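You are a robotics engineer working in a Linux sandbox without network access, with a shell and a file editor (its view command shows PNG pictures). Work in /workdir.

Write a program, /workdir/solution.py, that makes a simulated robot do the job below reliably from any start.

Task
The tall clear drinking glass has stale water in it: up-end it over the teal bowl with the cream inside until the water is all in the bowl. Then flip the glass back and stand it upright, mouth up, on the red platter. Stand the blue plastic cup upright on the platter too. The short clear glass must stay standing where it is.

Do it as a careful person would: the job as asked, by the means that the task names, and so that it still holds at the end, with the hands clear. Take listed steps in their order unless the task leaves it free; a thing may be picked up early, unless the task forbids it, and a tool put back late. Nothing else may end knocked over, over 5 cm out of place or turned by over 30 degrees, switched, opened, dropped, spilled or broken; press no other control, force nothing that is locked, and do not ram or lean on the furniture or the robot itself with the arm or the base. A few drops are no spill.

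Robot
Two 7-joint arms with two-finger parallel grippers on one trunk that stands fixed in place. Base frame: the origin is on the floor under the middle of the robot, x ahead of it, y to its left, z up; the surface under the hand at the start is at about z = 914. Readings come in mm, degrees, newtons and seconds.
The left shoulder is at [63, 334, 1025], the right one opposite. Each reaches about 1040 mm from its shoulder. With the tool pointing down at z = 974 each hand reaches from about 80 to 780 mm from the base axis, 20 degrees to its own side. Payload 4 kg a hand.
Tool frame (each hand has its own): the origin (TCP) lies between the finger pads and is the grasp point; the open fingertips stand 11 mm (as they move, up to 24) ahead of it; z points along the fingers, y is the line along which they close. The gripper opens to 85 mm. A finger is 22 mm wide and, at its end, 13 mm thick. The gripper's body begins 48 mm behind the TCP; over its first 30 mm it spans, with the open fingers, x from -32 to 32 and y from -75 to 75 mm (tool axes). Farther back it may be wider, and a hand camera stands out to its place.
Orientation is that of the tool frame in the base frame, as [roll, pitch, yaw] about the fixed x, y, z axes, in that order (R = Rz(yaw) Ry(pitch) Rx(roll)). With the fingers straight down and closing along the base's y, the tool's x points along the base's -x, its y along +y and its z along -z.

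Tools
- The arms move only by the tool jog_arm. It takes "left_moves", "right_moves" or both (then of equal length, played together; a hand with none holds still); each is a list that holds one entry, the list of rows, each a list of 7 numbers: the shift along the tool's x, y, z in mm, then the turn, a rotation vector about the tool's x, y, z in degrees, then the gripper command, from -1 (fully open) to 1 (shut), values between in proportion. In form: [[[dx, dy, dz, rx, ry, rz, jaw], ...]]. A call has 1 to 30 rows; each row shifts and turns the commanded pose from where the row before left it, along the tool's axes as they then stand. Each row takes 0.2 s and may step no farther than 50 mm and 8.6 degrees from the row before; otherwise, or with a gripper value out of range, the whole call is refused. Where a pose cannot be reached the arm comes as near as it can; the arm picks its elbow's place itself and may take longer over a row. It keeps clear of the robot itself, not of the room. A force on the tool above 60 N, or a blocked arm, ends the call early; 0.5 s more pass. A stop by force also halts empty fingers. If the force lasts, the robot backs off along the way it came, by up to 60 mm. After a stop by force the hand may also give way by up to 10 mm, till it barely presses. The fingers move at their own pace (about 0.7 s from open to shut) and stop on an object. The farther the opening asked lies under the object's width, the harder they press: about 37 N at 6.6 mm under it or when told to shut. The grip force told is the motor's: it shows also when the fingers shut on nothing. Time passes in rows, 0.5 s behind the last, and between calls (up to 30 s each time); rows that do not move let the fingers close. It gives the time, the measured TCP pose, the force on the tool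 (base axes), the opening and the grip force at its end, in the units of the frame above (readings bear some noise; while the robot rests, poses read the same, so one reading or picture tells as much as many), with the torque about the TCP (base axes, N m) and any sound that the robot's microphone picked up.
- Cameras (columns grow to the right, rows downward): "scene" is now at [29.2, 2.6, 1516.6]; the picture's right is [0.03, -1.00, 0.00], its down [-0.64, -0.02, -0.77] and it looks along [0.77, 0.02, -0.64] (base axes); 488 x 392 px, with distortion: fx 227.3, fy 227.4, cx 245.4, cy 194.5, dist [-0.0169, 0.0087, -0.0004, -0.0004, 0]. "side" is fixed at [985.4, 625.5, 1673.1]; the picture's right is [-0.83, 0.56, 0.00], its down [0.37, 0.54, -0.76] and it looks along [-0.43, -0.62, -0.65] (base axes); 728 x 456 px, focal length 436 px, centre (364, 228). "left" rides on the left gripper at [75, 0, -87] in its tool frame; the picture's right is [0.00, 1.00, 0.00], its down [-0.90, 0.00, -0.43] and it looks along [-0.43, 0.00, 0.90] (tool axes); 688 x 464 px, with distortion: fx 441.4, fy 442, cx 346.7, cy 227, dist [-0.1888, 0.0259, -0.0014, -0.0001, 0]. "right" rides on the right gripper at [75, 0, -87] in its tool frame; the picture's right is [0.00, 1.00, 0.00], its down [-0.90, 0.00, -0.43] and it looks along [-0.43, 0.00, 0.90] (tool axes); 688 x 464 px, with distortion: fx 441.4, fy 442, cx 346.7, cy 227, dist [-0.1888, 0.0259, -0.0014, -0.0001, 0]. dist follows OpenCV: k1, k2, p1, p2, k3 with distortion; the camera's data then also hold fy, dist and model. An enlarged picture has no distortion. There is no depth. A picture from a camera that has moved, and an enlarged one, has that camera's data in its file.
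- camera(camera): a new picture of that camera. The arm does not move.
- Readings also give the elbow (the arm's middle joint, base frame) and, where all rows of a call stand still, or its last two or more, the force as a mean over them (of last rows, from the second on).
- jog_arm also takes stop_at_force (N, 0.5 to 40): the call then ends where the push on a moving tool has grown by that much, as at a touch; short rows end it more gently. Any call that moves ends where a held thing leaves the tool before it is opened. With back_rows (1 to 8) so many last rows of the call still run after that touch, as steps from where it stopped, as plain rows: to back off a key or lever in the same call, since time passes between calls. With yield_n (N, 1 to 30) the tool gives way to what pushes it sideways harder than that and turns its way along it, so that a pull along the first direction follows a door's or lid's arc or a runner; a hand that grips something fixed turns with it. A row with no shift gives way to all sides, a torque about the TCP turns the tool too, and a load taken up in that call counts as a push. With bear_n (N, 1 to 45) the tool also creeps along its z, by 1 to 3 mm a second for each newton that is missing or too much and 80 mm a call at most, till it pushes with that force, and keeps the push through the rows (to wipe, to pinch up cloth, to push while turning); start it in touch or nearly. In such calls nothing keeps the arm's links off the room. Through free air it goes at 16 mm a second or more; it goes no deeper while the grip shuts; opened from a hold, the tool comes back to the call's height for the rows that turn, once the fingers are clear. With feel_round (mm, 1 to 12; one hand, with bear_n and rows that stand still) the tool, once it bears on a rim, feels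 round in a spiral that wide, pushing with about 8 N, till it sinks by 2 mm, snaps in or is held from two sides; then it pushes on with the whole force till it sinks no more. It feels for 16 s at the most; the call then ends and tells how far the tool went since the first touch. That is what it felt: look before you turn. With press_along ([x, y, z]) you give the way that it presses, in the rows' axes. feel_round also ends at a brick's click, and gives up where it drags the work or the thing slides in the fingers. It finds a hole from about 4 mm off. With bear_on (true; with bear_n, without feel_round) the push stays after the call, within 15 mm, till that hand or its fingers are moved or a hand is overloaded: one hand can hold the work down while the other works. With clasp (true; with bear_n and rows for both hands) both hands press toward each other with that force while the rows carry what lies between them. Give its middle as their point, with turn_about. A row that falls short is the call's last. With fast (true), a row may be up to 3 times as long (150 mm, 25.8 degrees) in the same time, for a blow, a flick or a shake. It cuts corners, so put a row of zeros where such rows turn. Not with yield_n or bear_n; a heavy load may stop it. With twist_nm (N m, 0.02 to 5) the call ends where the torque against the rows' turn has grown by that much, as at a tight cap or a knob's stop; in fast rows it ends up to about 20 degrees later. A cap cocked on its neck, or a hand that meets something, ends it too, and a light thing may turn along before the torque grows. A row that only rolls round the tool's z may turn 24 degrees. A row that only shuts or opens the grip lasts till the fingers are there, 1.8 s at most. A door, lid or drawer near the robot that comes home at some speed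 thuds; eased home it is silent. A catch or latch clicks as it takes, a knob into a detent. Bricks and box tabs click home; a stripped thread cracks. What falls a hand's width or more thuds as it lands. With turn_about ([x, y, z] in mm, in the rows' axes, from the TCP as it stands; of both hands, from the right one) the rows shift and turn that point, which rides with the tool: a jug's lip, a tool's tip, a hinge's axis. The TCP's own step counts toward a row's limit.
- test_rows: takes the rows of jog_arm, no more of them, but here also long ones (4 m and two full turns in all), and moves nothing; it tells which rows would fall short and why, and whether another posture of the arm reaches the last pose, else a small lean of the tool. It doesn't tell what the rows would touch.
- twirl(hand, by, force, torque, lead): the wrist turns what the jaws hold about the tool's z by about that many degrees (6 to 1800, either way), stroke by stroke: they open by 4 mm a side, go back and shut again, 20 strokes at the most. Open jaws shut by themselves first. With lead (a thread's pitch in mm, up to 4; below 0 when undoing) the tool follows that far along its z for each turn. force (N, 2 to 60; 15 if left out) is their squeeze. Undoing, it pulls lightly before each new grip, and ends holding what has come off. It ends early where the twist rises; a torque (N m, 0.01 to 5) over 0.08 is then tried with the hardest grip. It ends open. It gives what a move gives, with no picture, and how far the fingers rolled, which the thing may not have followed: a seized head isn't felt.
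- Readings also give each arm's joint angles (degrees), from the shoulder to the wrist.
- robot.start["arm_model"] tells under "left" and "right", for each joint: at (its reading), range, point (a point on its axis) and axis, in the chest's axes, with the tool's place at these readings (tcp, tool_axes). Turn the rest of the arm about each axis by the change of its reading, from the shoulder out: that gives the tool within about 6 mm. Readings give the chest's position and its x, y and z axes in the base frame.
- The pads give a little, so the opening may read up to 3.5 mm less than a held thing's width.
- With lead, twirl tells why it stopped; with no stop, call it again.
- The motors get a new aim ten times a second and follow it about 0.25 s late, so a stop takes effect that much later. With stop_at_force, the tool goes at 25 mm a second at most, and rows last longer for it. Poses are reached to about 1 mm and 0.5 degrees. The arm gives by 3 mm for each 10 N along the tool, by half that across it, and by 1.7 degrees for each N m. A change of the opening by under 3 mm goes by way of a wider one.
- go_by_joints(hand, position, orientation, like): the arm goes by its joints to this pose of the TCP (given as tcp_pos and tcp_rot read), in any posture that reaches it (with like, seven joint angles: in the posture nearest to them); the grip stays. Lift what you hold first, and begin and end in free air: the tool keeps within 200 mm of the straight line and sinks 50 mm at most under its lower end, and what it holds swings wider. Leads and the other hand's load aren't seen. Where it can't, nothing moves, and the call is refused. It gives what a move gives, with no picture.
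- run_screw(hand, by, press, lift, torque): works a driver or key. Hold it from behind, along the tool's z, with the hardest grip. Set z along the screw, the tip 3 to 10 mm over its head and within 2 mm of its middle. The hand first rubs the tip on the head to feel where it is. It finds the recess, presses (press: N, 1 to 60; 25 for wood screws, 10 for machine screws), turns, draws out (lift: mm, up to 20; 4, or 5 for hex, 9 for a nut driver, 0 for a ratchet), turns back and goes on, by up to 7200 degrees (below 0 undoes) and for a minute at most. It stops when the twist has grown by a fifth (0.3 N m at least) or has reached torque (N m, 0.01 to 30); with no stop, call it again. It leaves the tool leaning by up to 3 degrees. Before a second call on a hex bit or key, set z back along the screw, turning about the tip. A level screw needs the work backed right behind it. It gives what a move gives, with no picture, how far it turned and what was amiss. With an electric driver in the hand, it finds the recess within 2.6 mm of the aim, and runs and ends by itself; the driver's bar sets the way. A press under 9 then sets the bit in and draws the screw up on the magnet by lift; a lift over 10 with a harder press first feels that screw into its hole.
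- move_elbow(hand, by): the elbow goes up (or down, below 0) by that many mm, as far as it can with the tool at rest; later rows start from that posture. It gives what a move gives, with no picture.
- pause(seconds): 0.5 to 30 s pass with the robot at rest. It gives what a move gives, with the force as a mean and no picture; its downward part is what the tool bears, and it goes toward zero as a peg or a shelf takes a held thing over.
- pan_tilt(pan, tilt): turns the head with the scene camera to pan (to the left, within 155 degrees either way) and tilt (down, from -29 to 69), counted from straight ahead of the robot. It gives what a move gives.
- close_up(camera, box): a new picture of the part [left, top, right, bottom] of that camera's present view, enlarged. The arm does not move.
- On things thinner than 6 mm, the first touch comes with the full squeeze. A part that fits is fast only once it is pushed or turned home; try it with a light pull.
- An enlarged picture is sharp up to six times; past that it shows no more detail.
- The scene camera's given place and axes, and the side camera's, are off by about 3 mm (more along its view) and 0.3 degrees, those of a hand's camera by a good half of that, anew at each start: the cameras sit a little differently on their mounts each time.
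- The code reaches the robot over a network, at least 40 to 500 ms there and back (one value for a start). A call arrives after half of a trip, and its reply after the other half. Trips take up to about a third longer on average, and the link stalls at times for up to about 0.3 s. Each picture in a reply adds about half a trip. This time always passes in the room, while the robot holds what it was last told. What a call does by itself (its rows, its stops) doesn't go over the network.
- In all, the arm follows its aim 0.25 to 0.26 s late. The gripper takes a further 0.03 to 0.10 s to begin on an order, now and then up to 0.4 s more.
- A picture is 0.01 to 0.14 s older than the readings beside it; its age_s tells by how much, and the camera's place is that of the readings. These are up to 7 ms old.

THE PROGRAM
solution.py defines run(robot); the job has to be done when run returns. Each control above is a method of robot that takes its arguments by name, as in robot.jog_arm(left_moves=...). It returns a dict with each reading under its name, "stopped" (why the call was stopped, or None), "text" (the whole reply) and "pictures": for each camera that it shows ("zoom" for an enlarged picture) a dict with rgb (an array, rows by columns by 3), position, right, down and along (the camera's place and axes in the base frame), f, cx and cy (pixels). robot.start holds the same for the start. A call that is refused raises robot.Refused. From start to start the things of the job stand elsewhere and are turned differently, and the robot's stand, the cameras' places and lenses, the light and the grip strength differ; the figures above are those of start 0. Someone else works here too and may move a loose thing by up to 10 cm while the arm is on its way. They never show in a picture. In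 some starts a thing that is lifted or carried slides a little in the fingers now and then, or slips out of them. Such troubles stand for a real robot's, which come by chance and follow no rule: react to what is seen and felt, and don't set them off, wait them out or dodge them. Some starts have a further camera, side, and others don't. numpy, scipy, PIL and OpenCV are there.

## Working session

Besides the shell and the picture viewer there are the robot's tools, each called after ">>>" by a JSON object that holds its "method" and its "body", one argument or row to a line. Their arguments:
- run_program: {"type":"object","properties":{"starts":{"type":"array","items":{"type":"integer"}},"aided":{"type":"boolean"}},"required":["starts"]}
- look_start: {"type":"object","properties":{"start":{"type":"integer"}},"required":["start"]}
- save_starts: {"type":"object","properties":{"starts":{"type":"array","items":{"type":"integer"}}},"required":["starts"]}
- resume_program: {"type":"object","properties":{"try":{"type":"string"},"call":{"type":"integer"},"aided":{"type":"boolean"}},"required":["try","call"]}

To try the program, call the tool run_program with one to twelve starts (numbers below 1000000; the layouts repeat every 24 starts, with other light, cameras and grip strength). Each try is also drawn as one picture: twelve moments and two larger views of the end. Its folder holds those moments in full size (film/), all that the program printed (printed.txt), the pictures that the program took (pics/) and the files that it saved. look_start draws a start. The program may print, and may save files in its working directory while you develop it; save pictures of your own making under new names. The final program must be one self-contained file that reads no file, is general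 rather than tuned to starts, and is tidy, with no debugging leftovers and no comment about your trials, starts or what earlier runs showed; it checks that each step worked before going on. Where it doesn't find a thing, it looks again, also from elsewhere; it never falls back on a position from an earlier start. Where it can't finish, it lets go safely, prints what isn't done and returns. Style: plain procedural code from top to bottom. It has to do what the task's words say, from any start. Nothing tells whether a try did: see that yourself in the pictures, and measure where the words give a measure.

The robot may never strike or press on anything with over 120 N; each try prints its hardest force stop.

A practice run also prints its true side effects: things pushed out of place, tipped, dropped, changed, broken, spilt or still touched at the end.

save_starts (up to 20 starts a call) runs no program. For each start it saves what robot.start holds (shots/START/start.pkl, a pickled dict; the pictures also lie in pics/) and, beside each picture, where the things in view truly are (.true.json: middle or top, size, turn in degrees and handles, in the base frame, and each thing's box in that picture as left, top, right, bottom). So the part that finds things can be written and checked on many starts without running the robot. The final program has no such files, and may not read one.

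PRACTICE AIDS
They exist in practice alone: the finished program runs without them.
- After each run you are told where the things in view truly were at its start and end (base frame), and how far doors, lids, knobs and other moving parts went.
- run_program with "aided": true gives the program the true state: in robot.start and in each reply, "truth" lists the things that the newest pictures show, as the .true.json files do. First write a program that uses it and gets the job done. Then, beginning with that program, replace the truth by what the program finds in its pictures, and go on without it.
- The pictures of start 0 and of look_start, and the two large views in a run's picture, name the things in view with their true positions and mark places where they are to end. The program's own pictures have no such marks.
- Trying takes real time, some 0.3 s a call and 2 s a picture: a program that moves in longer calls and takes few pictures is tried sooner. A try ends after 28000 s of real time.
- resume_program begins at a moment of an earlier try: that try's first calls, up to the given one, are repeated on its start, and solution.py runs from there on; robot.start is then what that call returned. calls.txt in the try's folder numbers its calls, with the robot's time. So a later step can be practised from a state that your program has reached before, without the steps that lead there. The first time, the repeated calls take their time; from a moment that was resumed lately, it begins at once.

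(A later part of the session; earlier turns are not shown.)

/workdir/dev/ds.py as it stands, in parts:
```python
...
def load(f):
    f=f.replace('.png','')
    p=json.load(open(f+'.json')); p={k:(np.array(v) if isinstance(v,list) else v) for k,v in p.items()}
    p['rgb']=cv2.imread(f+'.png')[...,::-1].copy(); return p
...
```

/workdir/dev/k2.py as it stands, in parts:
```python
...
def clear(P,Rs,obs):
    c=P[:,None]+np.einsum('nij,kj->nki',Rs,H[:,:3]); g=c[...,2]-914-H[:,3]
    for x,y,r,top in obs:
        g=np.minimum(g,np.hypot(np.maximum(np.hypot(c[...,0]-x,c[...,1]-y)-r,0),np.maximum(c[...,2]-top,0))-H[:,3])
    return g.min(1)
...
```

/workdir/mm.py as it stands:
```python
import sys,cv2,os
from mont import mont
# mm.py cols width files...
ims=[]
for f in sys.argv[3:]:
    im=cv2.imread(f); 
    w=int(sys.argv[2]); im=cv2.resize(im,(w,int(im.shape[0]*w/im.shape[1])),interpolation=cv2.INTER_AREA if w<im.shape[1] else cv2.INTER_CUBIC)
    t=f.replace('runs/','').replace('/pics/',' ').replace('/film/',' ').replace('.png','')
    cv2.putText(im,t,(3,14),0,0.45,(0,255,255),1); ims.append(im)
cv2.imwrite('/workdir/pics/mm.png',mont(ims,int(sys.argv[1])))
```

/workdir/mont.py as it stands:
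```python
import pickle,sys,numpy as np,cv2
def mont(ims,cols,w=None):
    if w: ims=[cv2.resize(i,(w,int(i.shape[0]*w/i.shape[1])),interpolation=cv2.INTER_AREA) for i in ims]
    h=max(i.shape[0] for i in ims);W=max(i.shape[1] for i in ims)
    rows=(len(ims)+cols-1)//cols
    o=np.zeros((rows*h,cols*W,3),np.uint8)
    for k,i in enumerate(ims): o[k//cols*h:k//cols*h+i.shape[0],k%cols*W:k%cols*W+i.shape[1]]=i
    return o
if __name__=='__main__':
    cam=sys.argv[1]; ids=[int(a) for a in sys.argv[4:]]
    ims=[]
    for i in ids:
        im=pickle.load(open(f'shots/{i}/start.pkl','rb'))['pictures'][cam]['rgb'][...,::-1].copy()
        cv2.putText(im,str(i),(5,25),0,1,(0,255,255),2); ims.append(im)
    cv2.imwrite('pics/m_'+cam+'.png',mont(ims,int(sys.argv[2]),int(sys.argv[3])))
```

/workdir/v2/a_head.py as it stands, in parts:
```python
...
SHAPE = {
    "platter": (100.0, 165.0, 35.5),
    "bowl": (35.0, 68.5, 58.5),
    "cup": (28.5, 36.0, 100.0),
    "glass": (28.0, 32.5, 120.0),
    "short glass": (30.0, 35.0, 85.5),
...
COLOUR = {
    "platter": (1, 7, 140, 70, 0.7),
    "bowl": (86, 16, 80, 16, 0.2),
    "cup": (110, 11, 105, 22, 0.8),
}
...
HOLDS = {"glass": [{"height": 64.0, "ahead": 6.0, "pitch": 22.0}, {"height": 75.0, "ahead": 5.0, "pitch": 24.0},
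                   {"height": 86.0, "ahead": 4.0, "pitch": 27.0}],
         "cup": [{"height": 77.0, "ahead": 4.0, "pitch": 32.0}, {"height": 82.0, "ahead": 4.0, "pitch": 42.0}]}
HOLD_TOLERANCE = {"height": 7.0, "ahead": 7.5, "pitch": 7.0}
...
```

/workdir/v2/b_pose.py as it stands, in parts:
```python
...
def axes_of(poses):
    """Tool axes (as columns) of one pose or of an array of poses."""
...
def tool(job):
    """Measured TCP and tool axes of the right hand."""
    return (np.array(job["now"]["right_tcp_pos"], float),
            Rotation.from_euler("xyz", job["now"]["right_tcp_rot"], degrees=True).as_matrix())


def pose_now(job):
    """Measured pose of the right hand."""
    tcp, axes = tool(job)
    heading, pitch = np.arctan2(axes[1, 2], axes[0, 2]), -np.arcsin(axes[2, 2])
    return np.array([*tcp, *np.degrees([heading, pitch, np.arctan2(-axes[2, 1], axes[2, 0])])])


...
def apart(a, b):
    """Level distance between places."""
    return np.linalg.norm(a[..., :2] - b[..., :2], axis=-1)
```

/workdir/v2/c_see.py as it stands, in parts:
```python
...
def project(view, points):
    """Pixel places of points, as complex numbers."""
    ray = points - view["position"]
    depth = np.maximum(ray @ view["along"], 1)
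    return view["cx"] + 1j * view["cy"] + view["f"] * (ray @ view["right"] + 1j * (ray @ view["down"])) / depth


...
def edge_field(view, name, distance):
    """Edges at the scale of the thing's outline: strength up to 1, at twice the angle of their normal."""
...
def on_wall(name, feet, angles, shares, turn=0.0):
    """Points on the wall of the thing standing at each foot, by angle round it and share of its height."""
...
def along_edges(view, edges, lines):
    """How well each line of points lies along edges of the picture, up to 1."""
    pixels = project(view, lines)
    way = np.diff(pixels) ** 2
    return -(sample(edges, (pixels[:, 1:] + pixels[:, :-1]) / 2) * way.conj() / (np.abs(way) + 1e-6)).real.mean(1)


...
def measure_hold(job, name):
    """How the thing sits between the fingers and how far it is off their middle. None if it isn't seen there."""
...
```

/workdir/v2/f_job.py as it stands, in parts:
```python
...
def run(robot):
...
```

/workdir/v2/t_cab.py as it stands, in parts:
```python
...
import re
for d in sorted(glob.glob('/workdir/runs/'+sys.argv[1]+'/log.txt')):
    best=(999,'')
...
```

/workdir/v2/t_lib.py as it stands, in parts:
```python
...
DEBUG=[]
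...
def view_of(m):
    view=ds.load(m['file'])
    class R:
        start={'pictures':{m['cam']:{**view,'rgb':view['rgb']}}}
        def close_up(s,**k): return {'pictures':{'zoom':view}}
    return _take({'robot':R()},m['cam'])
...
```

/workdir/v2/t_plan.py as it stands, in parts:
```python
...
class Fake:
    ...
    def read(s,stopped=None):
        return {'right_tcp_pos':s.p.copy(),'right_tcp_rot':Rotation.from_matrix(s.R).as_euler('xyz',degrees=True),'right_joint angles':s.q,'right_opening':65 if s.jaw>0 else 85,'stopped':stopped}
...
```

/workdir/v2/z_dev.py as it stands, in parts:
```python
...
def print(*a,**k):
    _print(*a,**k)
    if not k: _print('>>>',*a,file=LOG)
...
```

```bash
cd /workdir && P=runs/021_start121/pics; python mm.py 4 480 $P/019_zoom.png $P/023_zoom.png $P/026_zoom.png $P/032_zoom.png $P/036_zoom.png $P/046_zoom.png $P/050_zoom.png $P/028_zoom.png $P/034_zoom.png $P/038_zoom.png $P/052_zoom.png $P/051_zoom.png; cat v2/t_hold.py | head -60; cat v2/t_lib.py
```

```text
exec(open('/workdir/v2/t_lib.py').read())
M=[m for m in ds.allruns(sys.argv[1]) if m['cam']=='right' and m['tag'].startswith('measure_hold')]
if len(sys.argv)>2:
    _e=edge_field; edge_field=lambda v,n,d:_e(v,n,float(sys.argv[2]))
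R={}
for m in M:
    tcp,axes=tool(m); name=m['held'] or min(('glass','cup'),key=lambda n:apart(np.array(m['truth'][n]['centre']),tcp))
    hold=m.get('hold') or HOLDS[name][0]; v=view_of(m); take_view=lambda job,c:v
    r=measure_hold({'now':m['now'],'held':m['held'],'hold':hold},name); c=DEBUG[-1][1]
    t=m['truth'][name]; up=axes_of([0,0,0,0,hold['pitch'],0])@(axes.T@(t['centre']-tcp)); h=SHAPE[name][2]/2-up[2]
    e=(r['height']-h,r['ahead']-up[0],r['aside']-up[1],r['pitch']-hold['pitch'],c) if r else (np.nan,)*4+(c,)
    R.setdefault((name,bool(m['held'])),[]).append(e)
    if not r or abs(e[0])>5 or abs(e[1])>5 or abs(e[3])>6: print(m['file'][14:],m['tag'][13:40],pose_now(m)[4:].round(),f'true h {h:.0f} a {up[0]:.0f} tilt {t["tilt"]}',np.round(e,2).tolist())
for k,v in R.items(): v=np.array(v); print(k,len(v),'mean',np.nanmean(v,0),'sd',np.nanstd(v,0),'min c',v[:,4].min().round(2))
import sys,time,glob,pickle
sys.path.insert(0,'/workdir/dev'); import ds
for f in ('a_head','b_pose','c_see','d_move','e_plan','f_job'): exec(open(f'/workdir/v2/{f}.py').read())
DEBUG=[]
np.set_printoptions(precision=1, suppress=True, linewidth=220)
def view_of(m):
    view=ds.load(m['file'])
    class R:
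        start={'pictures':{m['cam']:{**view,'rgb':view['rgb']}}}
        def close_up(s,**k): return {'pictures':{'zoom':view}}
    return _take({'robot':R()},m['cam'])
_take=take_view
def looks(pat):
    out=[]
    for m in ds.allruns(pat):
        if m['tag'].startswith('look'):
            if m['cam']=='scene': out.append([m])
            else: out[-1].append(m)
    return out
```

View /workdir/pics/mm.png

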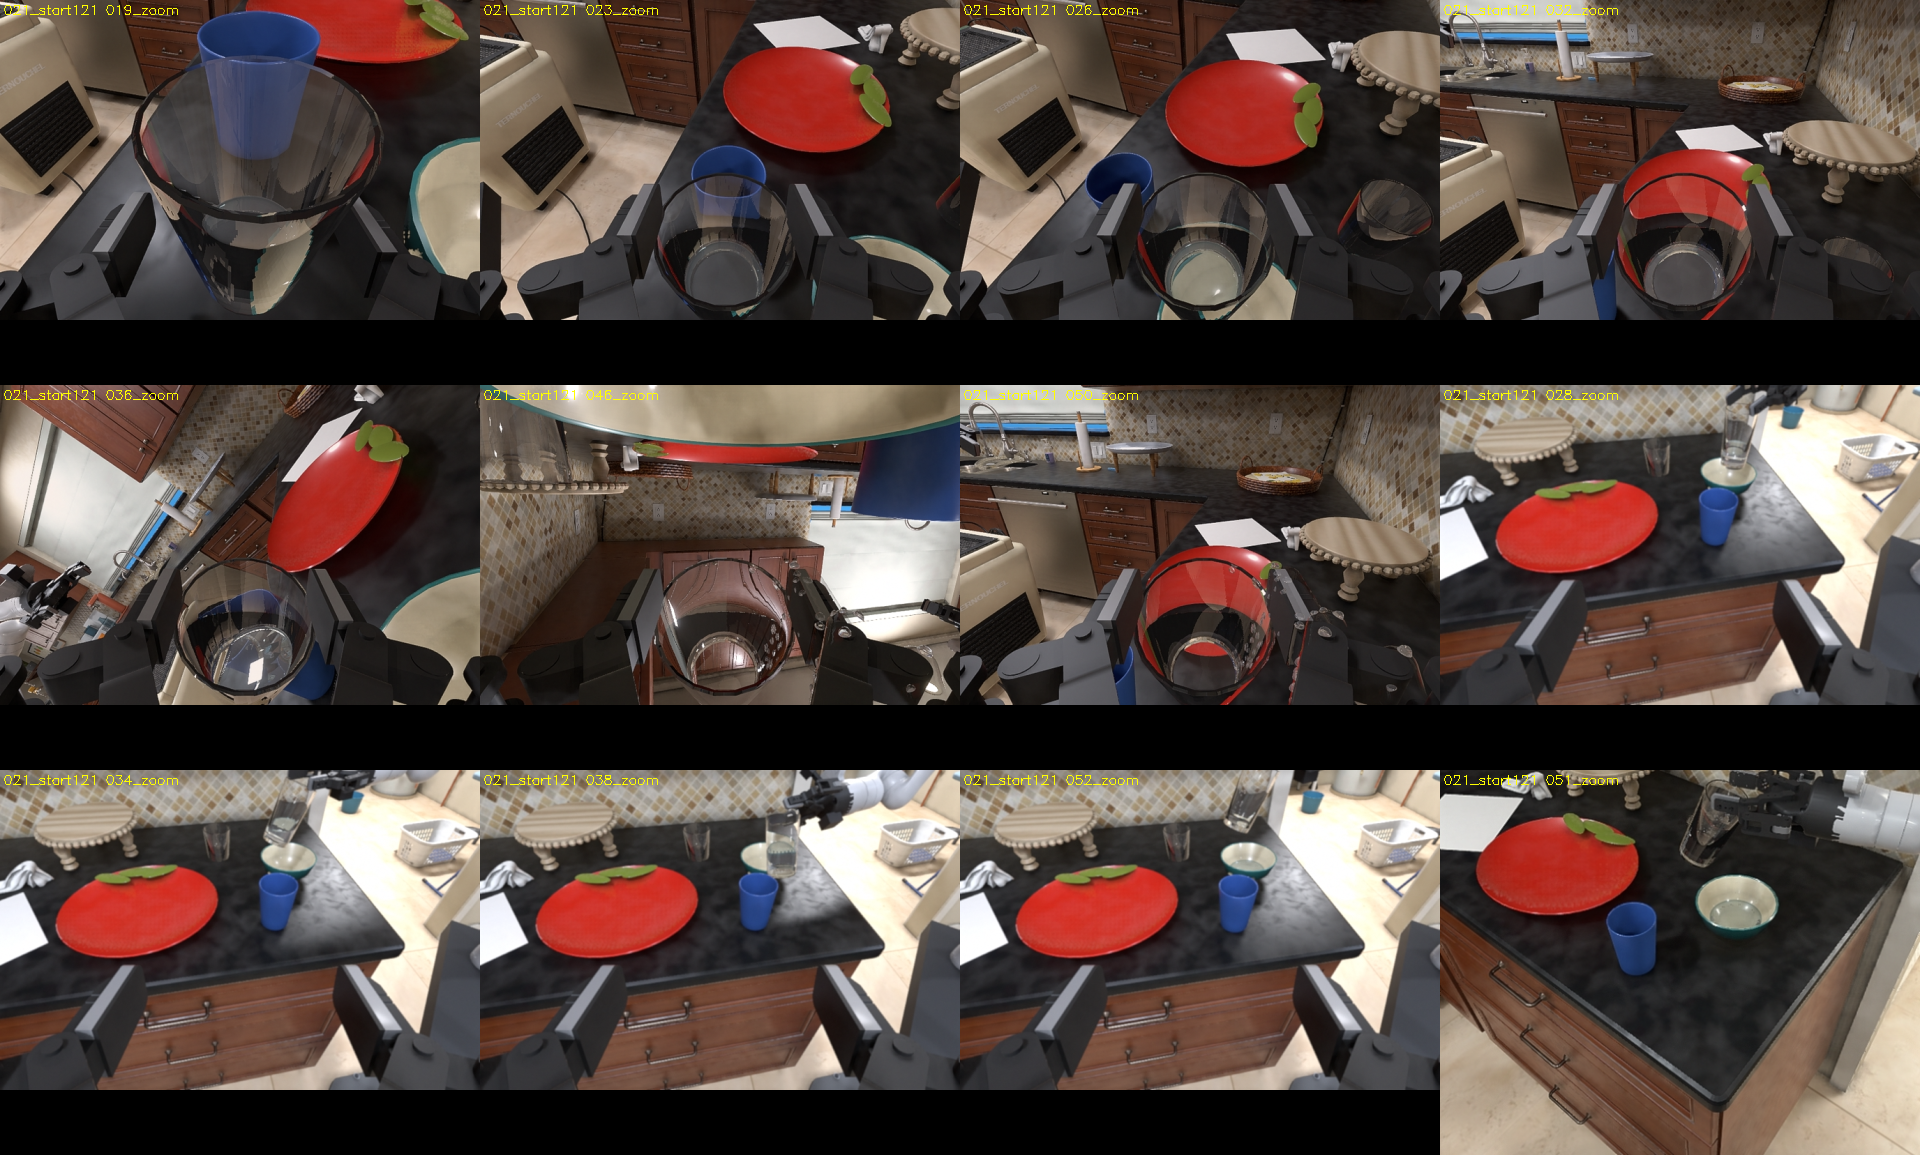

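```bash
cd /workdir && cat > v2/t_121.py <<'E'
exec(open('/workdir/v2/t_lib.py').read())
CAM=np.array([[0,1,0],[-0.90,0,-0.43],[-0.43,0,0.90]]); 
def now_of(view):
    C=np.column_stack([view['right'],view['down'],view['along']])
    a=np.arctan2(0.43,0.90); a=np.radians(25.5)
    T=np.column_stack([[0,1,0],[-np.cos(a),0,-np.sin(a)],[-np.sin(a),0,np.cos(a)]])
    R=C@T.T
    tcp=view['position']-R@np.array([75,0,-87.])
    return {'right_tcp_pos':tcp,'right_tcp_rot':Rotation.from_matrix(R).as_euler('xyz',degrees=True)}
if __name__=='__main__':
  job={'held':None,'hold':HOLDS['glass'][0]}
  for n in ('019','023','026','032','036','046','050'):
    m={'file':f'/workdir/runs/021_start121/pics/{n}_zoom.png','cam':'right'}
    v=view_of(m); take_view=lambda job,c:v
    job['now']=now_of(v)
    seen=measure_hold(job,'glass'); old=job['hold']
    if seen and job['held']: job['hold']={key: seen[key] if abs(seen[key] - old[key]) > limit else old[key] for key, limit in HOLD_TOLERANCE.items()}
    print(n,pose_now(job),seen and {k:float(x) for k,x in seen.items()},DEBUG[-1][1].round(2),'->',[float(x) for x in job['hold'].values()]); job['held']='glass'
E
python v2/t_121.py; echo; grep -H -E "HELD|SLID" runs/*/log.txt | awk -F: '{k=$1} /HELD/{h=$2; next} /SLID/{print $1, "|", h, "|", $2}' | sed 's/runs\///; s/\/log.txt//; s/  */ /g' | cut -c1-170 | head -80; cat dev/ds.py
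```

```text
019 [482.7 -64.7 977.7  60.   22.1  -0.1] {'height': 64.0, 'ahead': 6.0, 'pitch': 22.0, 'aside': -4.5} 0.56 -> [64.0, 6.0, 22.0]
023 [ 485.9  -67.1 1111.6   60.2   21.9    0.2] None 0.45 -> [64.0, 6.0, 22.0]
026 [ 582.8 -127.8 1141.8   67.4   22.     0.2] {'height': 122.0, 'ahead': 1.5, 'pitch': 22.0, 'aside': 3.0} 0.53 -> [122.0, 6.0, 22.0]
032 [ 584.4 -128.4 1157.3   60.2    0.7   -0.1] {'height': 120.0, 'ahead': 1.5, 'pitch': 22.0, 'aside': 3.0} 0.58 -> [122.0, 6.0, 22.0]
036 [ 573.1 -120.5 1095.7   60.3    1.    51.9] {'height': 124.0, 'ahead': 0.0, 'pitch': 22.0, 'aside': -3.0} 0.51 -> [122.0, 6.0, 22.0]
046 [ 611.7 -135.7 1047.5   60.    12.9  178. ] {'height': 120.0, 'ahead': 0.0, 'pitch': 22.0, 'aside': 3.0} 0.52 -> [122.0, 6.0, 22.0]
050 [ 585.2 -127.9 1191.    60.     0.7    0.2] {'height': 124.0, 'ahead': 3.0, 'pitch': 22.0, 'aside': 3.0} 0.55 -> [122.0, 6.0, 22.0]

009_start0 | HELD glass [-21.9 0.3 13.3] tilt 0 z 1046.0 | SLID glass [-16.2 0.2 13.6] tilt 166 z 1062.0
009_start0 | HELD glass [-21.9 0.3 13.3] tilt 0 z 1046.0 | SLID glass [-12.9 -0. 13.4] tilt 83 z 1003.0
009_start0 | HELD glass [-21.9 0.3 13.3] tilt 0 z 1046.0 | SLID glass [-2.4 -0.2 8.5] tilt 3 z 1054.0
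009_start0 | HELD glass [-21.9 0.3 13.3] tilt 0 z 1046.0 | SLID glass [-4.8 1.5 6.1] tilt 0 z 920.0
009_start0 | HELD cup [-22.5 0.3 17.4] tilt 0 z 1070.0 | SLID cup [-18.4 0.2 15.4] tilt 1 z 1073.0
009_start0 | HELD cup [-22.5 0.3 17.4] tilt 0 z 1070.0 | SLID cup [-15.6 0.5 14. ] tilt 3 z 966.0
009_start3 | HELD glass [-22.1 -0.5 16.4] tilt 0 z 1044.0 | SLID glass [-16.4 0.7 14.8] tilt 46 z 998.0
009_start3 | HELD glass [-22.1 -0.5 16.4] tilt 0 z 1044.0 | SLID glass [-13.6 0.4 12.9] tilt 76 z 983.0
010_start11 | HELD glass [-21.3 -0.3 16.2] tilt 0 z 1047.0 | SLID glass [-23.8 -1. 13.4] tilt 0 z 920.0
010_start15 | HELD glass [-20.8 -0.7 15.6] tilt 0 z 1048.0 | SLID glass [-25. 0.6 16.9] tilt 3 z 1055.0
010_start15 | HELD glass [-20.8 -0.7 15.6] tilt 0 z 1048.0 | SLID glass [-32.2 -0.5 17.4] tilt 4 z 1031.0
010_start15 | HELD glass [-20.8 -0.7 15.6] tilt 0 z 1048.0 | SLID glass [-34.7 1.8 15.8] tilt 0 z 920.0
010_start16 | HELD glass [-21.9 -0.5 15.8] tilt 0 z 1046.0 | SLID glass [-25.9 -0.1 17.3] tilt 5 z 1096.0
010_start16 | HELD glass [-21.9 -0.5 15.8] tilt 0 z 1046.0 | SLID glass [-36.9 -0.1 21.5] tilt 5 z 1025.0
010_start16 | HELD glass [-21.9 -0.5 15.8] tilt 0 z 1046.0 | SLID glass [-41.9 0.3 18.2] tilt 0 z 914.0
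010_start4 | HELD glass [-21.5 0.3 17.6] tilt 1 z 1044.0 | SLID glass [-24.4 -0.3 15.8] tilt 0 z 920.0
010_start9 | HELD glass [-22.5 0.2 15.3] tilt 2 z 1042.0 | SLID glass [-18.6 1.3 17.3] tilt 76 z 980.0
011_start16 | HELD glass [-54.5 2.4 21. ] tilt 4 z 1010.0 | SLID glass [-56. 1.8 23.9] tilt 2 z 1045.0
011_start16 | HELD glass [-54.5 2.4 21. ] tilt 4 z 1010.0 | SLID glass [-59. 2.2 24. ] tilt 18 z 1022.0
011_start16 | HELD glass [-54.5 2.4 21. ] tilt 4 z 1010.0 | SLID glass [-62.3 1.8 26.1] tilt 3 z 995.0
011_start16 | HELD glass [-54.5 2.4 21. ] tilt 4 z 1010.0 | SLID glass [-63.3 3.6 33. ] tilt 0 z 914.0
011_start16 | HELD glass [-22. -0.5 15.5] tilt 0 z 1046.0 | SLID glass [-14.7 0.9 21. ] tilt 80 z 997.0
011_start16 | HELD glass [-22. -0.5 15.5] tilt 0 z 1046.0 | SLID glass [-11.4 1. 21.1] tilt 10 z 1062.0
011_start16 | HELD glass [-22. -0.5 15.5] tilt 0 z 1046.0 | SLID glass [-14. 0.7 19.6] tilt 1 z 957.0
011_start18 | HELD glass [-22.9 -0.1 12.5] tilt 0 z 1046.0 | SLID glass [-26.7 0.3 9.3] tilt 0 z 920.0
011_start18 | HELD cup [-21.3 0.3 16.8] tilt 0 z 1072.0 | SLID cup [-15.6 -0.1 16.5] tilt 2 z 919.0
011_start21 | HELD glass [-21.3 0.7 17.4] tilt 0 z 1045.0 | SLID glass [-17.1 0.6 23. ] tilt 159 z 1060.0
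011_start21 | HELD glass [-21.3 0.7 17.4] tilt 0 z 1045.0 | SLID glass [-17.3 0.4 28.4] tilt 0 z 920.0
016_start0 | HELD glass [-40. -0.9 18.2] tilt 4 z 1005.0 | SLID glass [-43.3 -3.1 15.8] tilt 0 z 914.0
016_start0 | HELD glass [-2.1 0.2 2.9] tilt 0 z 1049.0 | SLID glass [ 5.3 -0.4 2.9] tilt 81 z 1006.0
016_start0 | HELD glass [-2.1 0.2 2.9] tilt 0 z 1049.0 | SLID glass [4.9 1.5 6. ] tilt 0 z 920.0
016_start16 | HELD glass [-1.8 -0.1 9.7] tilt 0 z 1046.0 | SLID glass [ 3.2 0.4 10.8] tilt 77 z 985.0
016_start16 | HELD glass [-1.8 -0.1 9.7] tilt 0 z 1046.0 | SLID glass [ 7.4 0. 10.9] tilt 80 z 1002.0
016_start16 | HELD cup [-24.7 0.1 16.8] tilt 7 z 1026.0 | SLID cup [-28.3 0.1 11.4] tilt 0 z 920.0
016_start17 | HELD glass [-3.1 -0.2 6.7] tilt 1 z 1046.0 | SLID glass [ 2.7 -0. 6.5] tilt 3 z 919.0
016_start17 | HELD glass [-3.1 -0.2 6.7] tilt 1 z 1046.0 | SLID glass [0.3 0.2 3.6] tilt 0 z 920.0
016_start3 | HELD glass [-27.7 0.2 14.7] tilt 4 z 1018.0 | SLID glass [-20.7 -0.2 13.6] tilt 3 z 1054.0
016_start3 | HELD glass [-27.7 0.2 14.7] tilt 4 z 1018.0 | SLID glass [-16.8 0.9 13.2] tilt 78 z 988.0
016_start3 | HELD glass [-27.7 0.2 14.7] tilt 4 z 1018.0 | SLID glass [-13.8 0.3 12.9] tilt 165 z 1053.0
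016_start3 | HELD glass [-27.7 0.2 14.7] tilt 4 z 1018.0 | SLID glass [-2.8 0.1 12.8] tilt 83 z 1015.0
016_start3 | HELD glass [-27.7 0.2 14.7] tilt 4 z 1018.0 | SLID glass [-1.3 0.5 17.6] tilt 0 z 920.0
017_start4 | HELD glass [-9.1 0. 15.7] tilt 0 z 1047.0 | SLID glass [-8.2 2. 18.6] tilt 0 z 920.0
017_start41 | HELD glass [-1.2 -0.2 4.6] tilt 0 z 1048.0 | SLID glass [-3.2 1.4 6.3] tilt 0 z 920.0
import pickle,glob,json,cv2,numpy as np
def load(f):
    f=f.replace('.png','')
    p=json.load(open(f+'.json')); p={k:(np.array(v) if isinstance(v,list) else v) for k,v in p.items()}
    p['rgb']=cv2.imread(f+'.png')[...,::-1].copy(); return p
def run(d):
    M,model=pickle.load(open(d+'/meta.pkl','rb'))
    f=sorted(x for x in glob.glob(d+'/pics/*.png') if '/000_' not in x)
    for m,x in zip(M,f): m['file']=x; m['run']=d; m['model']=model
    return M[:len(f)]
def allruns(pat='007_*'):
    return [m for d in sorted(glob.glob('/workdir/runs/'+pat),key=lambda s:(s.split('_start')[0],int(s.split('_start')[1]))) for m in run(d)]
def files(tag,cam,zoom=False,pat='007_*'):
    return [m['file'] for m in allruns(pat) if m['tag']==tag and m['cam']==cam and m['zoom']==zoom]
if __name__=='__main__':
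    import sys; print(*files(sys.argv[1],sys.argv[2],len(sys.argv)>3 and sys.argv[3]=='z',*sys.argv[4:]))
```

```bash
cd /workdir && cat > v2/t_open.py <<'E'
exec(open('/workdir/v2/t_lib.py').read())
import os
rows={}
for d in sorted(glob.glob('/workdir/runs/0[0-9][0-9]_*')):
    if not os.path.exists(d+'/meta.pkl') or int(d.split('/')[-1][:3])<9: continue
    try: M=ds.run(d)
    except Exception as e: continue
    first={}
    for m in M:
        if not(m['cam']=='right' and m['tag'].startswith('measure_hold') and m.get('held') and m['held'] in m['truth']): continue
        name=m['held']; t=m['truth'][name]; tcp,axes=tool(m); hold=m.get('hold') or HOLDS[name][0]
        up=axes_of([0,0,0,0,hold['pitch'],0])@(axes.T@(t['centre']-tcp)); h=SHAPE[name][2]/2-up[2]
        p=pose_now(m)
        rows.setdefault(name,[]).append((h,m['now']['right_opening'],t['tilt'],p[4],p[5],hold['pitch'],m['now']['right_grip_force'],d[14:]))
for name,R in rows.items():
    A=np.array([r[:7] for r in R],float); k=np.polyfit(A[:,0],A[:,1],1); res=A[:,1]-np.polyval(k,A[:,0])
    print(name,len(A),'fit',k.round(3).tolist(),'sd',res.std().round(2),'max',np.abs(res).max().round(2))
    for lo in range(40,130,10):
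        s=(A[:,0]>=lo)&(A[:,0]<lo+10)
        if s.any(): print('  h',lo,s.sum(),A[s,1].mean().round(2),A[s,1].std().round(2),A[s,1].min(),A[s,1].max())
    up=np.abs(A[:,4])<3
    print('  tilt when level',np.bincount(A[up,2].astype(int)).tolist())
    for r in R:
        if abs(r[4])<3 and r[2]>6: print('   ',np.round(r[:7],1).tolist(),r[7])
E
python v2/t_open.py; grep -n -E "hold|HELD|SLID|Setback" runs/011_start16/log.txt | head -14 | cut -c1-170; cat v2/t_plan.py
```

```text
glass 254 fit [0.084, 53.948] sd 1.46 max 3.81
  h 50 4 57.55 0.05 57.5 57.6
  h 60 96 59.14 0.98 57.9 62.4
  h 70 21 61.76 1.99 59.5 64.1
  h 80 112 61.26 1.58 59.8 65.0
  h 90 3 61.2 0.28 60.8 61.4
  h 100 4 62.05 0.05 62.0 62.1
  h 110 4 65.3 2.2 63.1 67.5
  h 120 10 63.24 0.49 62.9 64.7
  tilt when level [69, 47, 24, 12, 10, 6, 2, 1, 2, 4, 1, 0, 0, 0, 0, 2, 0, 0, 1]
    [85.3, 60.5, 7.0, 30.3, -0.4, 22.0, 36.8] 009_start0
    [86.2, 60.4, 9.0, 32.9, -0.4, 22.0, 41.1] 009_start3
    [80.5, 60.0, 9.0, 32.8, -0.1, 22.0, 39.2] 009_start3
    [85.6, 60.4, 9.0, 33.1, 0.0, 22.0, 22.7] 010_start16
    [85.6, 60.4, 9.0, 32.9, -0.5, 22.0, 22.1] 010_start16
    [119.4, 63.1, 15.0, 6.0, 0.2, 22.0, 22.6] 011_start16
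    [123.7, 63.1, 18.0, 6.3, 0.3, 22.0, 22.5] 011_start16
    [127.5, 63.1, 8.0, 18.5, -0.1, 22.0, 22.0] 011_start16
    [78.5, 60.0, 10.0, 24.0, 0.0, 22.0, 21.2] 011_start16
    [84.1, 60.3, 8.0, 23.9, 0.0, 22.0, 22.8] 011_start21
    [83.8, 60.3, 15.0, 45.0, 0.2, 22.0, 23.1] 011_start21
cup 71 fit [0.253, 51.381] sd 0.55 max 1.06
  h 60 1 69.0 0.0 69.0 69.0
  h 70 70 70.84 0.73 69.0 71.9
  tilt when level [42, 21, 5, 1, 0, 0, 0, 1, 1]
    [79.8, 70.5, 7.0, 31.9, -0.1, 32.0, 23.0] 016_start16
    [77.0, 70.1, 8.0, 32.1, 0.1, 32.0, 22.2] 016_start16
8:      hold {'height': 86.0, 'ahead': 4.0, 'pitch': 24.0, 'aside': 1.5} 0.68
11:      HELD glass [-54.5   2.4  21. ] tilt 4 z 1010.0
12:      hold {'height': 106.0, 'ahead': -11.0, 'pitch': 6.0, 'aside': 0.0} 0.60
14:      hold {'height': 120.0, 'ahead': -0.5, 'pitch': 24.0, 'aside': -1.5} 0.67
17:      SLID glass [-56.    1.8  23.9] tilt 2 z 1045.0
18:      hold {'height': 108.0, 'ahead': -11.0, 'pitch': 6.0, 'aside': -1.5} 0.65
21:      SLID glass [-59.    2.2  24. ] tilt 18 z 1022.0
22:      hold {'height': 126.0, 'ahead': -2.0, 'pitch': 24.0, 'aside': -1.5} 0.59
25:      hold {'height': 104.0, 'ahead': -6.5, 'pitch': 24.0, 'aside': -1.5} 0.48
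27:>>> Setback: things keep shifting near the platter
30:      hold {'height': 78.0, 'ahead': 22.0, 'pitch': 24.0, 'aside': -6.0} 0.72
33:      SLID glass [-62.3   1.8  26.1] tilt 3 z 995.0
34:      hold {'height': 68.0, 'ahead': 23.5, 'pitch': 18.0, 'aside': -4.5} 0.75
37:      hold {'height': 72.0, 'ahead': 20.5, 'pitch': 15.0, 'aside': -4.5} 0.78
import pickle,json,glob,time,sys
K={}; exec(open('/workdir/dev/a_head.py').read(),K); exec(open('/workdir/dev/b_motion.py').read(),K)
for f in ('a_head','b_pose','c_see','d_move','e_plan','f_job'): exec(open(f'/workdir/v2/{f}.py').read())
np.set_printoptions(precision=0, suppress=True, linewidth=220)
NAMES={'water glass':'glass','plastic cup':'cup','short glass':'short glass','soup bowl':'bowl','red platter':'platter'}
def ik(kj,q,p,R,rounds):
    low,high=np.array(kj['robot'].start['arm_model']['right']['range']).T; q=q[None].copy()
    for i in range(rounds+1):
        places,spins,tcp,axes=K['chain'](kj,'right',q)
        e=np.hstack([(p-tcp)/300,Rotation.from_matrix(R@axes.transpose(0,2,1)).as_rotvec()])
        if np.linalg.norm(e)<0.003 or i==rounds: break
        J=np.concatenate([np.cross(spins,tcp[:,None]-places)/300,spins],2)
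        st=(J@np.linalg.solve(J.transpose(0,2,1)@J+0.0005*np.eye(6),e[...,None]))[...,0]
        st*=min(1,0.35/(abs(st).max()+1e-9)); q=np.clip(q+np.degrees(st),low,high)
    return q[0],np.linalg.norm(e)<0.01,np.minimum(q[0]-low,high-q[0]).min(),places[0]
class Fake:
    class Refused(Exception): pass
    def __init__(s,i,rng,nudge):
        s.start=pickle.load(open(f'/workdir/shots/{i}/start.pkl','rb')); s.kj={'robot':s,'now':s.start}; s.T={}
        for f in glob.glob(f'/workdir/shots/{i}/pics/*.true.json'):
            for t in json.load(open(f))['things']:
                if t['name'] in NAMES: s.T[NAMES[t['name']]]=np.array([*t['centre'][:2],914.])
        if nudge:
            for _ in range(100):
                n=rng.choice(['glass','cup','bowl','platter']); a=rng.uniform(0,7); p=s.T[n]+rng.uniform(50,100)*np.array([np.cos(a),np.sin(a),0])
                g=s.T['short glass']; d=(p-g)@WALL_AXES; r=SHAPE[n][1]
                if all(apart(p,s.T[m])>SHAPE[m][1]+r+8 for m in s.T if m!=n) and -420+SHAPE[n][0]<d[0]<190-r and d[1]>-330+r: s.T[n]=p; s.nud=n; break
        s.q=np.array(POSTURE['right'],float); s.p=STATION[:3].copy(); s.R=axes_of(STATION); s.jaw=-1; s.fails=0; s.spare=99; s.held=None; s.out=[]; s.cab=999
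        s.q,_,_,_=ik(s.kj,s.q,s.p,s.R,30); s.start={**s.start,**s.read()}
    def read(s,stopped=None):
        return {'right_tcp_pos':s.p.copy(),'right_tcp_rot':Rotation.from_matrix(s.R).as_euler('xyz',degrees=True),'right_joint angles':s.q,'right_opening':65 if s.jaw>0 else 85,'stopped':stopped}
    def walk(s,rows):
        q,p,R=s.q,s.p,s.R; sp=99
        for r in np.array(rows):
            n=int(max(1,np.ceil(np.linalg.norm(r[:3])/30),np.ceil(np.linalg.norm(r[3:6])/8))); d=R@r[:3]/n
            for _ in range(n):
                p=p+d; R=R@Rotation.from_rotvec(r[3:6]/n,degrees=True).as_matrix(); q,ok,x,pl=ik(s.kj,q,p,R,12); sp=min(sp,x)
                if not ok: return None
        return q,p,R,sp,pl
    def test_rows(s,right_moves):
        ok=s.walk(right_moves[0]); s.fails+=ok is None
        return {'text':'every row is in reach' if ok else 'no'}
    def pause(s,seconds): return s.read()
    def jog_arm(s,right_moves,stop_at_force=None):
        rows=np.array(right_moves[0]); assert len(rows)<=30 and np.linalg.norm(rows[:,:3],axis=1).max()<50 and np.linalg.norm(rows[:,3:6],axis=1).max()<8.6,rows
        if stop_at_force: rows=rows*[.636,.636,.636,1,1,1,1]
        w=s.walk(rows)
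        if w is None: s.out.append('SHORT'); return s.read()
        s.q,s.p,s.R,sp,pl=w; s.spare=min(s.spare,sp); jaw=rows[-1,6]; pose=pose_now({'now':s.read()})
        b=K['arm_balls'](pl[None])[0]; s.cab=min(s.cab,(np.linalg.norm(np.maximum(np.array([525,60,1416])-b@WALL_AXES,0),axis=1)-55).min())
        if abs(pose[5])>170: s.out.append(f'pour h{pose[3]:.0f} z{pose[2]:.0f}')
        if jaw>0>s.jaw: s.held=min(('glass','cup'),key=lambda n:apart(s.T[n],s.p)); s.out.append(f'{s.held} h{pose[3]:.0f} p{pose[4]:.0f}')
        if jaw<0<s.jaw: s.T[s.held]=np.array([*shifted(pose,-5)[:2],920]); s.out.append(f"set h{pose[3]:.0f} {s.T[s.held][:2]-s.T['platter'][:2]}"); s.held=None
        s.jaw=jaw
        return s.read('touch' if stop_at_force else None)
take_view=lambda job,c:None
locate=lambda job,name,views:(job['robot'].T[name].copy(),3)
measure_hold=lambda job,name:{**job['hold'],'aside':0}
_p=print
rng=np.random.default_rng(int(sys.argv[2])); nudge=int(sys.argv[1]); bad=0
for i in list(range(24))*max(nudge,1):
    r=Fake(i,rng,nudge); print=lambda *a:r.out.append(' '.join(map(str,a))[:44] if 'Done' not in a[0] else 'ok'); run(r)
    d=apart(r.T['glass'],r.T['cup'])
    if not nudge or r.out[-1]!='ok' or r.fails>3 or len(r.out)>6 or d<90 or r.cab<20: _p(i,getattr(r,'nud',''),f'fails {r.fails} spare {r.spare:.0f} cab {r.cab:.0f} apart {d:.0f}',' | '.join(r.out[:9]), {k:v[:2] for k,v in r.T.items()} if r.out[-1]!='ok' else '')
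```

```bash
cd /workdir && cat > v2/t_open2.py <<'E'
exec(open('/workdir/v2/t_lib.py').read())
import os
for d in sorted(glob.glob('/workdir/runs/0[0-9][0-9]_*')):
    if not os.path.exists(d+'/meta.pkl') or int(d.split('/')[-1][:3])<9: continue
    try: M=ds.run(d)
    except Exception as e: continue
    seq=[]
    def flush():
        if len(seq)>1:
            A=np.array([s[1:] for s in seq])
            if np.ptp(A[:,0])>6 or np.ptp(A[:,2])>0.5 or A[0,0]>95 or (seq[0][0]=='glass' and d[14:17]>'015' and A[0,0]>70): print(d[14:],seq[0][0],' '.join(f'{h:.0f}/{a:.0f}/{o:.1f}' for h,a,o in A))
        seq.clear()
    for m in M:
        if m['cam']=='right' and m['tag'].startswith('measure_hold'):
            if not m.get('held'): flush(); continue
            if m['held'] not in m['truth']: continue
            name=m['held']; t=m['truth'][name]; tcp,axes=tool(m); hold=m.get('hold') or HOLDS[name][0]
            up=axes_of([0,0,0,0,22 if name=='glass' else 32,0])@(axes.T@(t['centre']-tcp)); h=SHAPE[name][2]/2-up[2]
            seq.append((name,h,up[0],m['now']['right_opening']))
    flush()
E
python v2/t_open2.py; grep -E "set_jaw<pick_up|jog<pick_up|s pick_up" runs/016_start0/log.txt | cut -c1-130 | head
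```

```text
009_start0 glass 85/4/60.5 86/3/60.5 85/3/60.5 86/3/60.5 83/4/59.9 80/6/59.9 77/8/59.9 65/6/58.2 65/7/58.2
009_start0 cup 78/3/70.1 74/3/69.5
009_start3 glass 87/7/60.4 86/7/60.4 87/7/60.4 81/8/60.0 81/8/60.0 81/8/60.0 78/7/59.5 77/7/59.5 78/7/59.5 78/8/59.5 76/7/59.5 78/7/59.5
010_start15 glass 85/7/60.4 87/7/60.4 87/7/60.4 87/6/60.4 90/6/60.6 95/5/61.4 96/5/61.4
010_start16 glass 86/6/60.4 86/7/60.4 86/7/60.4 86/6/60.4 86/6/60.4 102/6/62.0 102/6/62.0
010_start4 glass 119/10/67.5 120/11/67.5
010_start9 glass 88/6/60.7 88/5/60.7 87/5/60.7 84/9/59.8 84/9/59.8 84/9/59.8 84/9/59.8 84/9/59.8
011_start16 glass 118/-1/63.1 119/-1/63.1 121/1/63.1 124/0/63.1 125/-0/63.1 124/-0/63.1 128/2/63.1 128/1/63.1 127/1/63.1 129/3/63.1
011_start16 glass 86/6/60.5 86/6/60.5 86/7/60.5 87/6/60.5 87/6/60.5 87/7/60.5 86/7/60.5 87/7/60.5 85/8/60.5 78/15/60.0 80/12/60.0
011_start18 glass 86/3/62.9 85/2/62.9 86/3/62.9 86/3/62.9 85/3/62.9 85/2/61.8 87/4/61.8 87/3/60.6
011_start18 cup 77/3/71.7 75/5/70.3
011_start21 glass 86/8/62.8 87/9/60.8 87/9/60.8 83/14/60.3 84/15/60.3 84/13/60.3 84/14/60.3
011_start23 glass 84/2/63.2 85/2/63.2 85/2/63.2 85/3/62.1 85/3/62.1 85/3/62.1
016_start0 glass 105/2/62.1 104/2/62.1
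016_start0 glass 63/2/58.7 63/2/58.7 63/2/58.7 61/3/57.9 57/4/57.6 56/5/57.6
016_start16 glass 65/8/58.4 65/8/58.4 65/8/58.4 61/12/57.9 56/14/57.5 56/14/57.5
016_start17 glass 65/6/62.4 65/5/62.4 65/6/60.6 66/6/60.6 65/6/60.6 66/8/58.2
016_start17 cup 78/5/71.5 76/6/70.6
016_start3 glass 91/3/60.8 84/5/60.0 85/4/60.0 85/4/60.0 78/7/59.7 66/10/58.4 66/10/58.4
016_start9 glass 64/4/60.9 63/4/60.9 65/5/59.1 65/5/59.1 64/6/58.3 65/6/58.3
017_start28 glass 125/6/64.7 126/6/62.9
017_start28 glass 76/6/64.1 75/6/64.1 76/6/64.1 76/6/64.1 76/7/64.1 76/6/64.1
017_start38 glass 65/10/60.8 65/10/60.8 65/10/60.8 65/9/60.1 65/8/58.6 63/9/58.6
017_start4 glass 75/11/63.4 75/11/63.4 75/12/63.4 74/13/62.6 74/12/61.9 75/11/61.1
017_start41 glass 64/4/60.9 63/4/59.3 64/5/58.4 64/5/58.4 64/5/58.4 63/5/58.4
13 32s pick_up [ 394 -189  999   67   22    0] q [-40  23 -14 140 -76  65 160] F1 o85 e [ 185 -440 1414]
15 35s pick_up [ 415 -137  979   68   22    0] q [-30  28 -18 140 -91  59 166] F1 o85 e [ 228 -436 1395]
17 38s set_jaw<pick_up [ 415 -138  979   68   22    0] q [-31  28 -18 140 -91  59 166] F0 o58 e [ 228 -436 1395]
18 42s pick_up [ 414 -135 1112   67   22    0] q [-33   4 -18 130 -77  69 130] F3 o62 e [  82 -350 1442]
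45 84s pick_up [ 387 -189 1000   67   22    0] q [-42  23 -15 140 -76  66 160] F1 o85 e [ 178 -442 1414]
47 88s pick_up [ 409 -138  977   68   22    0] q [-32  28 -19 141 -91  59 168] F1 o85 e [ 228 -436 1395]
49 91s set_jaw<pick_up [ 409 -138  977   68   22    0] q [-32  28 -19 141 -91  59 168] F1 o59 e [ 228 -436 1395]
50 95s pick_up [ 409 -137 1112   68   22    0] q [-35   4 -19 130 -76  70 130] F3 o59 e [  79 -351 1446]
92 182s pick_up [ 514 -123 1022   67   32    0] q [-27  23 -28 117 -72  46 126] F0 o85 e [ 202 -407 1414]
94 185s pick_up [533 -77 991  68  32   0] q [-21  29 -30 116 -80  37 132] F1 o85 e [ 248 -410 1395]
```

```bash
cd /workdir && cat > v2/t_hold2.py <<'E'
exec(open('/workdir/v2/t_121.py').read().split("if __name__")[0])
import os
from multiprocessing import Pool
cv2.setNumThreads(1)
def samples():
    S=[]
    for d in sorted(glob.glob('/workdir/runs/0[0-9][0-9]_*')):
        if not os.path.exists(d+'/meta.pkl') or int(d.split('/')[-1][:3])<9: continue
        try: M=ds.run(d)
        except Exception: continue
        p0=22
        for m in M:
            if m['cam']=='right' and m['tag'].startswith('measure_hold'):
                if not m.get('held'): p0=round(pose_now(m)[4])
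                tcp,axes=tool(m)
                cand=[n for n in ('glass','cup') if n in m['truth']]
                if not cand: continue
                name=m.get('held') or min(cand,key=lambda n:apart(np.array(m['truth'][n]['centre']),tcp))
                if name not in m['truth']: continue
                t=m['truth'][name]
                up=axes_of([0,0,0,0,p0,0])@(axes.T@(t['centre']-tcp)); h=SHAPE[name][2]/2-up[2]
                if np.linalg.norm(up[:2])>30 or h>140: continue
                S.append(dict(file=m['file'],cam='right',now=m['now'],held=m.get('held'),name=name,p0=p0,h=h,a=up[0],s=up[1],tilt=t['tilt']))
    for f,h in [(f'021_start121/pics/{n}',123) for n in ('023','026','032','036','046','050')]:
        m={'file':f'/workdir/runs/{f}_zoom.png','cam':'right'}
        S.append(dict(**m,now=now_of(ds.load(m['file'])),held='glass',name='glass',p0=22,h=h,a=2,s=0,tilt=0))
    return S
def variant(job,name,floor=0.4,share=0.04,prange=24,pstep=3,pen=0.01,cap=9,dist=120,top=4,glassfloor=False,keep=200):
    view, (tcp, axes), usual = job['view'], tool(job), job["hold"]
    edges, play = edge_field(view, name, dist), 3.0 if job["held"] else 7.5
    feet = np.array(list(itertools.product(np.arange(-9, 20, 1.5), np.arange(-play, play + 1, 1.5),
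                                           -np.arange(SHAPE[name][2] + top, max(usual["height"] - 36, 24), -2))))
    rims, floors = (on_wall(name, feet, np.linspace(0, 2 * np.pi, 25), s) for s in (1.0, share if name=='glass' else 0.04))
    fits = []
    for pitch in usual["pitch"] + np.arange(-prange, prange+1, pstep):
        turn = axes_of([0, 0, 0, 0, pitch, 0]) @ axes.T
        level = {**view, **{key: turn @ view[key] for key in ("right", "down", "along")},
                 "position": turn @ (view["position"] - tcp)}
        rim = along_edges(level, edges, rims)
        likely = np.argsort(-rim)[:keep]
        score = rim[likely] + (floor * along_edges(level, edges, floors[likely]) if name in COLOUR or glassfloor else 0)
        best = likely[score.argmax()]
        fits.append((score.max() - pen * min(abs(pitch - usual["pitch"]), cap), rim[best], pitch, *feet[best]))
    _, clearness, pitch, ahead, aside, depth = max(fits)
    return -depth,ahead,aside,pitch,clearness
def one(a):
    m,kw=a
    job={'view':view_of(m),'now':m['now'],'held':m['held'],'hold':{'height':min(m['h'],64 if m['name']=='glass' else 77),'pitch':m['p0']}}
    r=variant(job,m['name'],**kw)
    # rim-centre error
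    return (r[0]-m['h'],r[1]-m['a'],r[2]-m['s'],r[3]-m['p0'],r[4])
def report(S,kw,show=False):
    with Pool(os.cpu_count()) as P: E=np.array(P.map(one,[(m,kw) for m in S]))
    print(kw)
    for label,sel in (('glass open',lambda m:m['name']=='glass' and not m['held']),('glass held',lambda m:m['name']=='glass' and m['held'] and m['h']<100),('glass deep',lambda m:m['name']=='glass' and m['h']>=100),('cup',lambda m:m['name']=='cup')):
        s=np.array([bool(sel(m)) for m in S]); e=E[s]
        if len(e): print(f'  {label:11} n{len(e)} |h|>6: {(abs(e[:,0])>6).sum()} |h|>12: {(abs(e[:,0])>12).sum()} sd h {e[:,0].std():.1f} a {e[:,1].std():.1f}  |p|>7: {(abs(e[:,3])>7).sum()} |p|>13: {(abs(e[:,3])>13).sum()} clear min {e[:,4].min():.2f} med {np.median(e[:,4]):.2f}')
    if show:
        for m,e in zip(S,E):
            if abs(e[0])>6 or abs(e[3])>7 or e[4]<0.5: print('    ',m['file'][14:],m['name'],f"h {m['h']:.0f} a {m['a']:.0f} tilt {m['tilt']}",pose_now(m)[4:].round(),np.round(e,2).tolist())
if __name__=='__main__':
    S=samples(); print(len(S),os.cpu_count())
    for a in sys.argv[1:]:
        t=time.time(); report(S,eval(f'dict({a.rstrip("!")})'),a.endswith('!')); print(f'  {time.time()-t:.0f}s')
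E
OMP_NUM_THREADS=1 timeout 560 python v2/t_hold2.py '!' 'top=12,glassfloor=True'
```

```text
407 2
{}
  glass open  n41 |h|>6: 0 |h|>12: 0 sd h 1.5 a 2.5  |p|>7: 0 |p|>13: 0 clear min 0.55 med 0.65
  glass held  n236 |h|>6: 3 |h|>12: 1 sd h 3.4 a 3.1  |p|>7: 1 |p|>13: 1 clear min 0.51 med 0.70
  glass deep  n24 |h|>6: 6 |h|>12: 6 sd h 19.4 a 7.5  |p|>7: 2 |p|>13: 2 clear min 0.43 med 0.58
  cup         n106 |h|>6: 0 |h|>12: 0 sd h 1.6 a 2.0  |p|>7: 0 |p|>13: 0 clear min 0.90 med 0.94
     010_start4/pics/080_zoom.png glass h 88 a 6 tilt 168 [-10. 178.] [-41.78, 13.09, 2.85, -24.0, 0.61]
     010_start9/pics/041_zoom.png glass h 84 a 9 tilt 164 [-10. 178.] [-6.03, -4.04, -1.21, 0.0, 0.61]
     011_start16/pics/032_zoom.png glass h 121 a -1 tilt 2 [24.  0.] [-12.9, -8.1, 0.32, -15.0, 0.63]
     011_start16/pics/043_zoom.png glass h 125 a -2 tilt 2 [24. -0.] [-18.7, -3.7, 0.64, 0.0, 0.48]
     011_start16/pics/058_zoom.png glass h 128 a -1 tilt 3 [24.  0.] [-59.59, 20.06, -1.56, -3.0, 0.55]
     011_start16/pics/064_zoom.png glass h 128 a -1 tilt 8 [18. -0.] [-53.5, 20.67, -0.98, -6.0, 0.71]
     011_start16/pics/076_zoom.png glass h 129 a 0 tilt 4 [24. -0.] [-5.3, -7.74, 0.2, 0.0, 0.43]
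     011_start19/pics/041_zoom.png glass h 86 a 6 tilt 166 [-10. 178.] [-6.06, -4.52, -0.07, 0.0, 0.65]
     021_start121/pics/023_zoom.png glass h 123 a 2 tilt 0 [22.  0.] [-19.0, -3.5, -3.0, 0.0, 0.45]
     021_start121/pics/046_zoom.png glass h 123 a 2 tilt 0 [ 13. 178.] [-65.0, 17.5, -1.5, -24.0, 0.69]
  111s
{'top': 12, 'glassfloor': True}
  glass open  n41 |h|>6: 0 |h|>12: 0 sd h 1.4 a 2.4  |p|>7: 0 |p|>13: 0 clear min 0.55 med 0.64
  glass held  n236 |h|>6: 2 |h|>12: 1 sd h 3.4 a 2.6  |p|>7: 4 |p|>13: 1 clear min 0.51 med 0.70
  glass deep  n24 |h|>6: 9 |h|>12: 2 sd h 6.8 a 3.2  |p|>7: 2 |p|>13: 0 clear min 0.48 med 0.61
  cup         n106 |h|>6: 0 |h|>12: 0 sd h 1.6 a 2.0  |p|>7: 0 |p|>13: 0 clear min 0.90 med 0.94
  121s
```

```bash
cd /workdir && cat > v2/t_hv.py <<'E'
exec(open('/workdir/v2/t_hold2.py').read().split("if __name__")[0].replace('exec(open(\'/workdir/v2/t_121.py\').read().split("','exec(open(\'/workdir/v2/t_121.py\').read().split("') if False else open('/workdir/v2/t_hold2.py').read().rsplit("if __name__",1)[0])
sys.path.insert(0,'/workdir'); from mont import mont
S=samples(); pickle.dump(S,open('/workdir/v2/S.pkl','wb'))
ims=[]
for key in sys.argv[2:]:
    m=[m for m in S if key in m['file']][0]; v=view_of(m)
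    job={'view':v,'now':m['now'],'held':m['held'],'hold':{'height':min(m['h'],64),'pitch':m['p0']}}
    h,a,s,p,c=variant(job,m['name'],**eval(f'dict({sys.argv[1]})')); im=v['rgb'][...,::-1].copy(); tcp,axes=tool(m)
    for (hh,aa,ss,pp),col in (((h,a,s,p),(0,0,255)),((m['h'],m['a'],m['s'],m['p0']),(0,255,0))):
        turn=axes_of([0,0,0,0,pp,0])@axes.T
        for share in (1,0.04):
            P=project(v,on_wall(m['name'],np.array([[aa,ss,-hh]]),np.linspace(0,2*np.pi,49),share)[0]@turn+tcp)
            for q in P: cv2.circle(im,(int(q.real),int(q.imag)),3,col,-1)
    im=cv2.resize(im,(480,320),interpolation=cv2.INTER_AREA); cv2.putText(im,f"{key} h{h:.0f} p{p} c{c:.2f}",(3,14),0,0.45,(0,255,255),1); ims.append(im)
cv2.imwrite('/workdir/pics/mm.png',mont(ims,4))
E
python v2/t_hv.py 'top=12' 010_start4/pics/080 011_start16/pics/032 011_start16/pics/043 011_start16/pics/058 011_start16/pics/064 011_start16/pics/076 121/pics/023 121/pics/046
```

```text
(no output)
```

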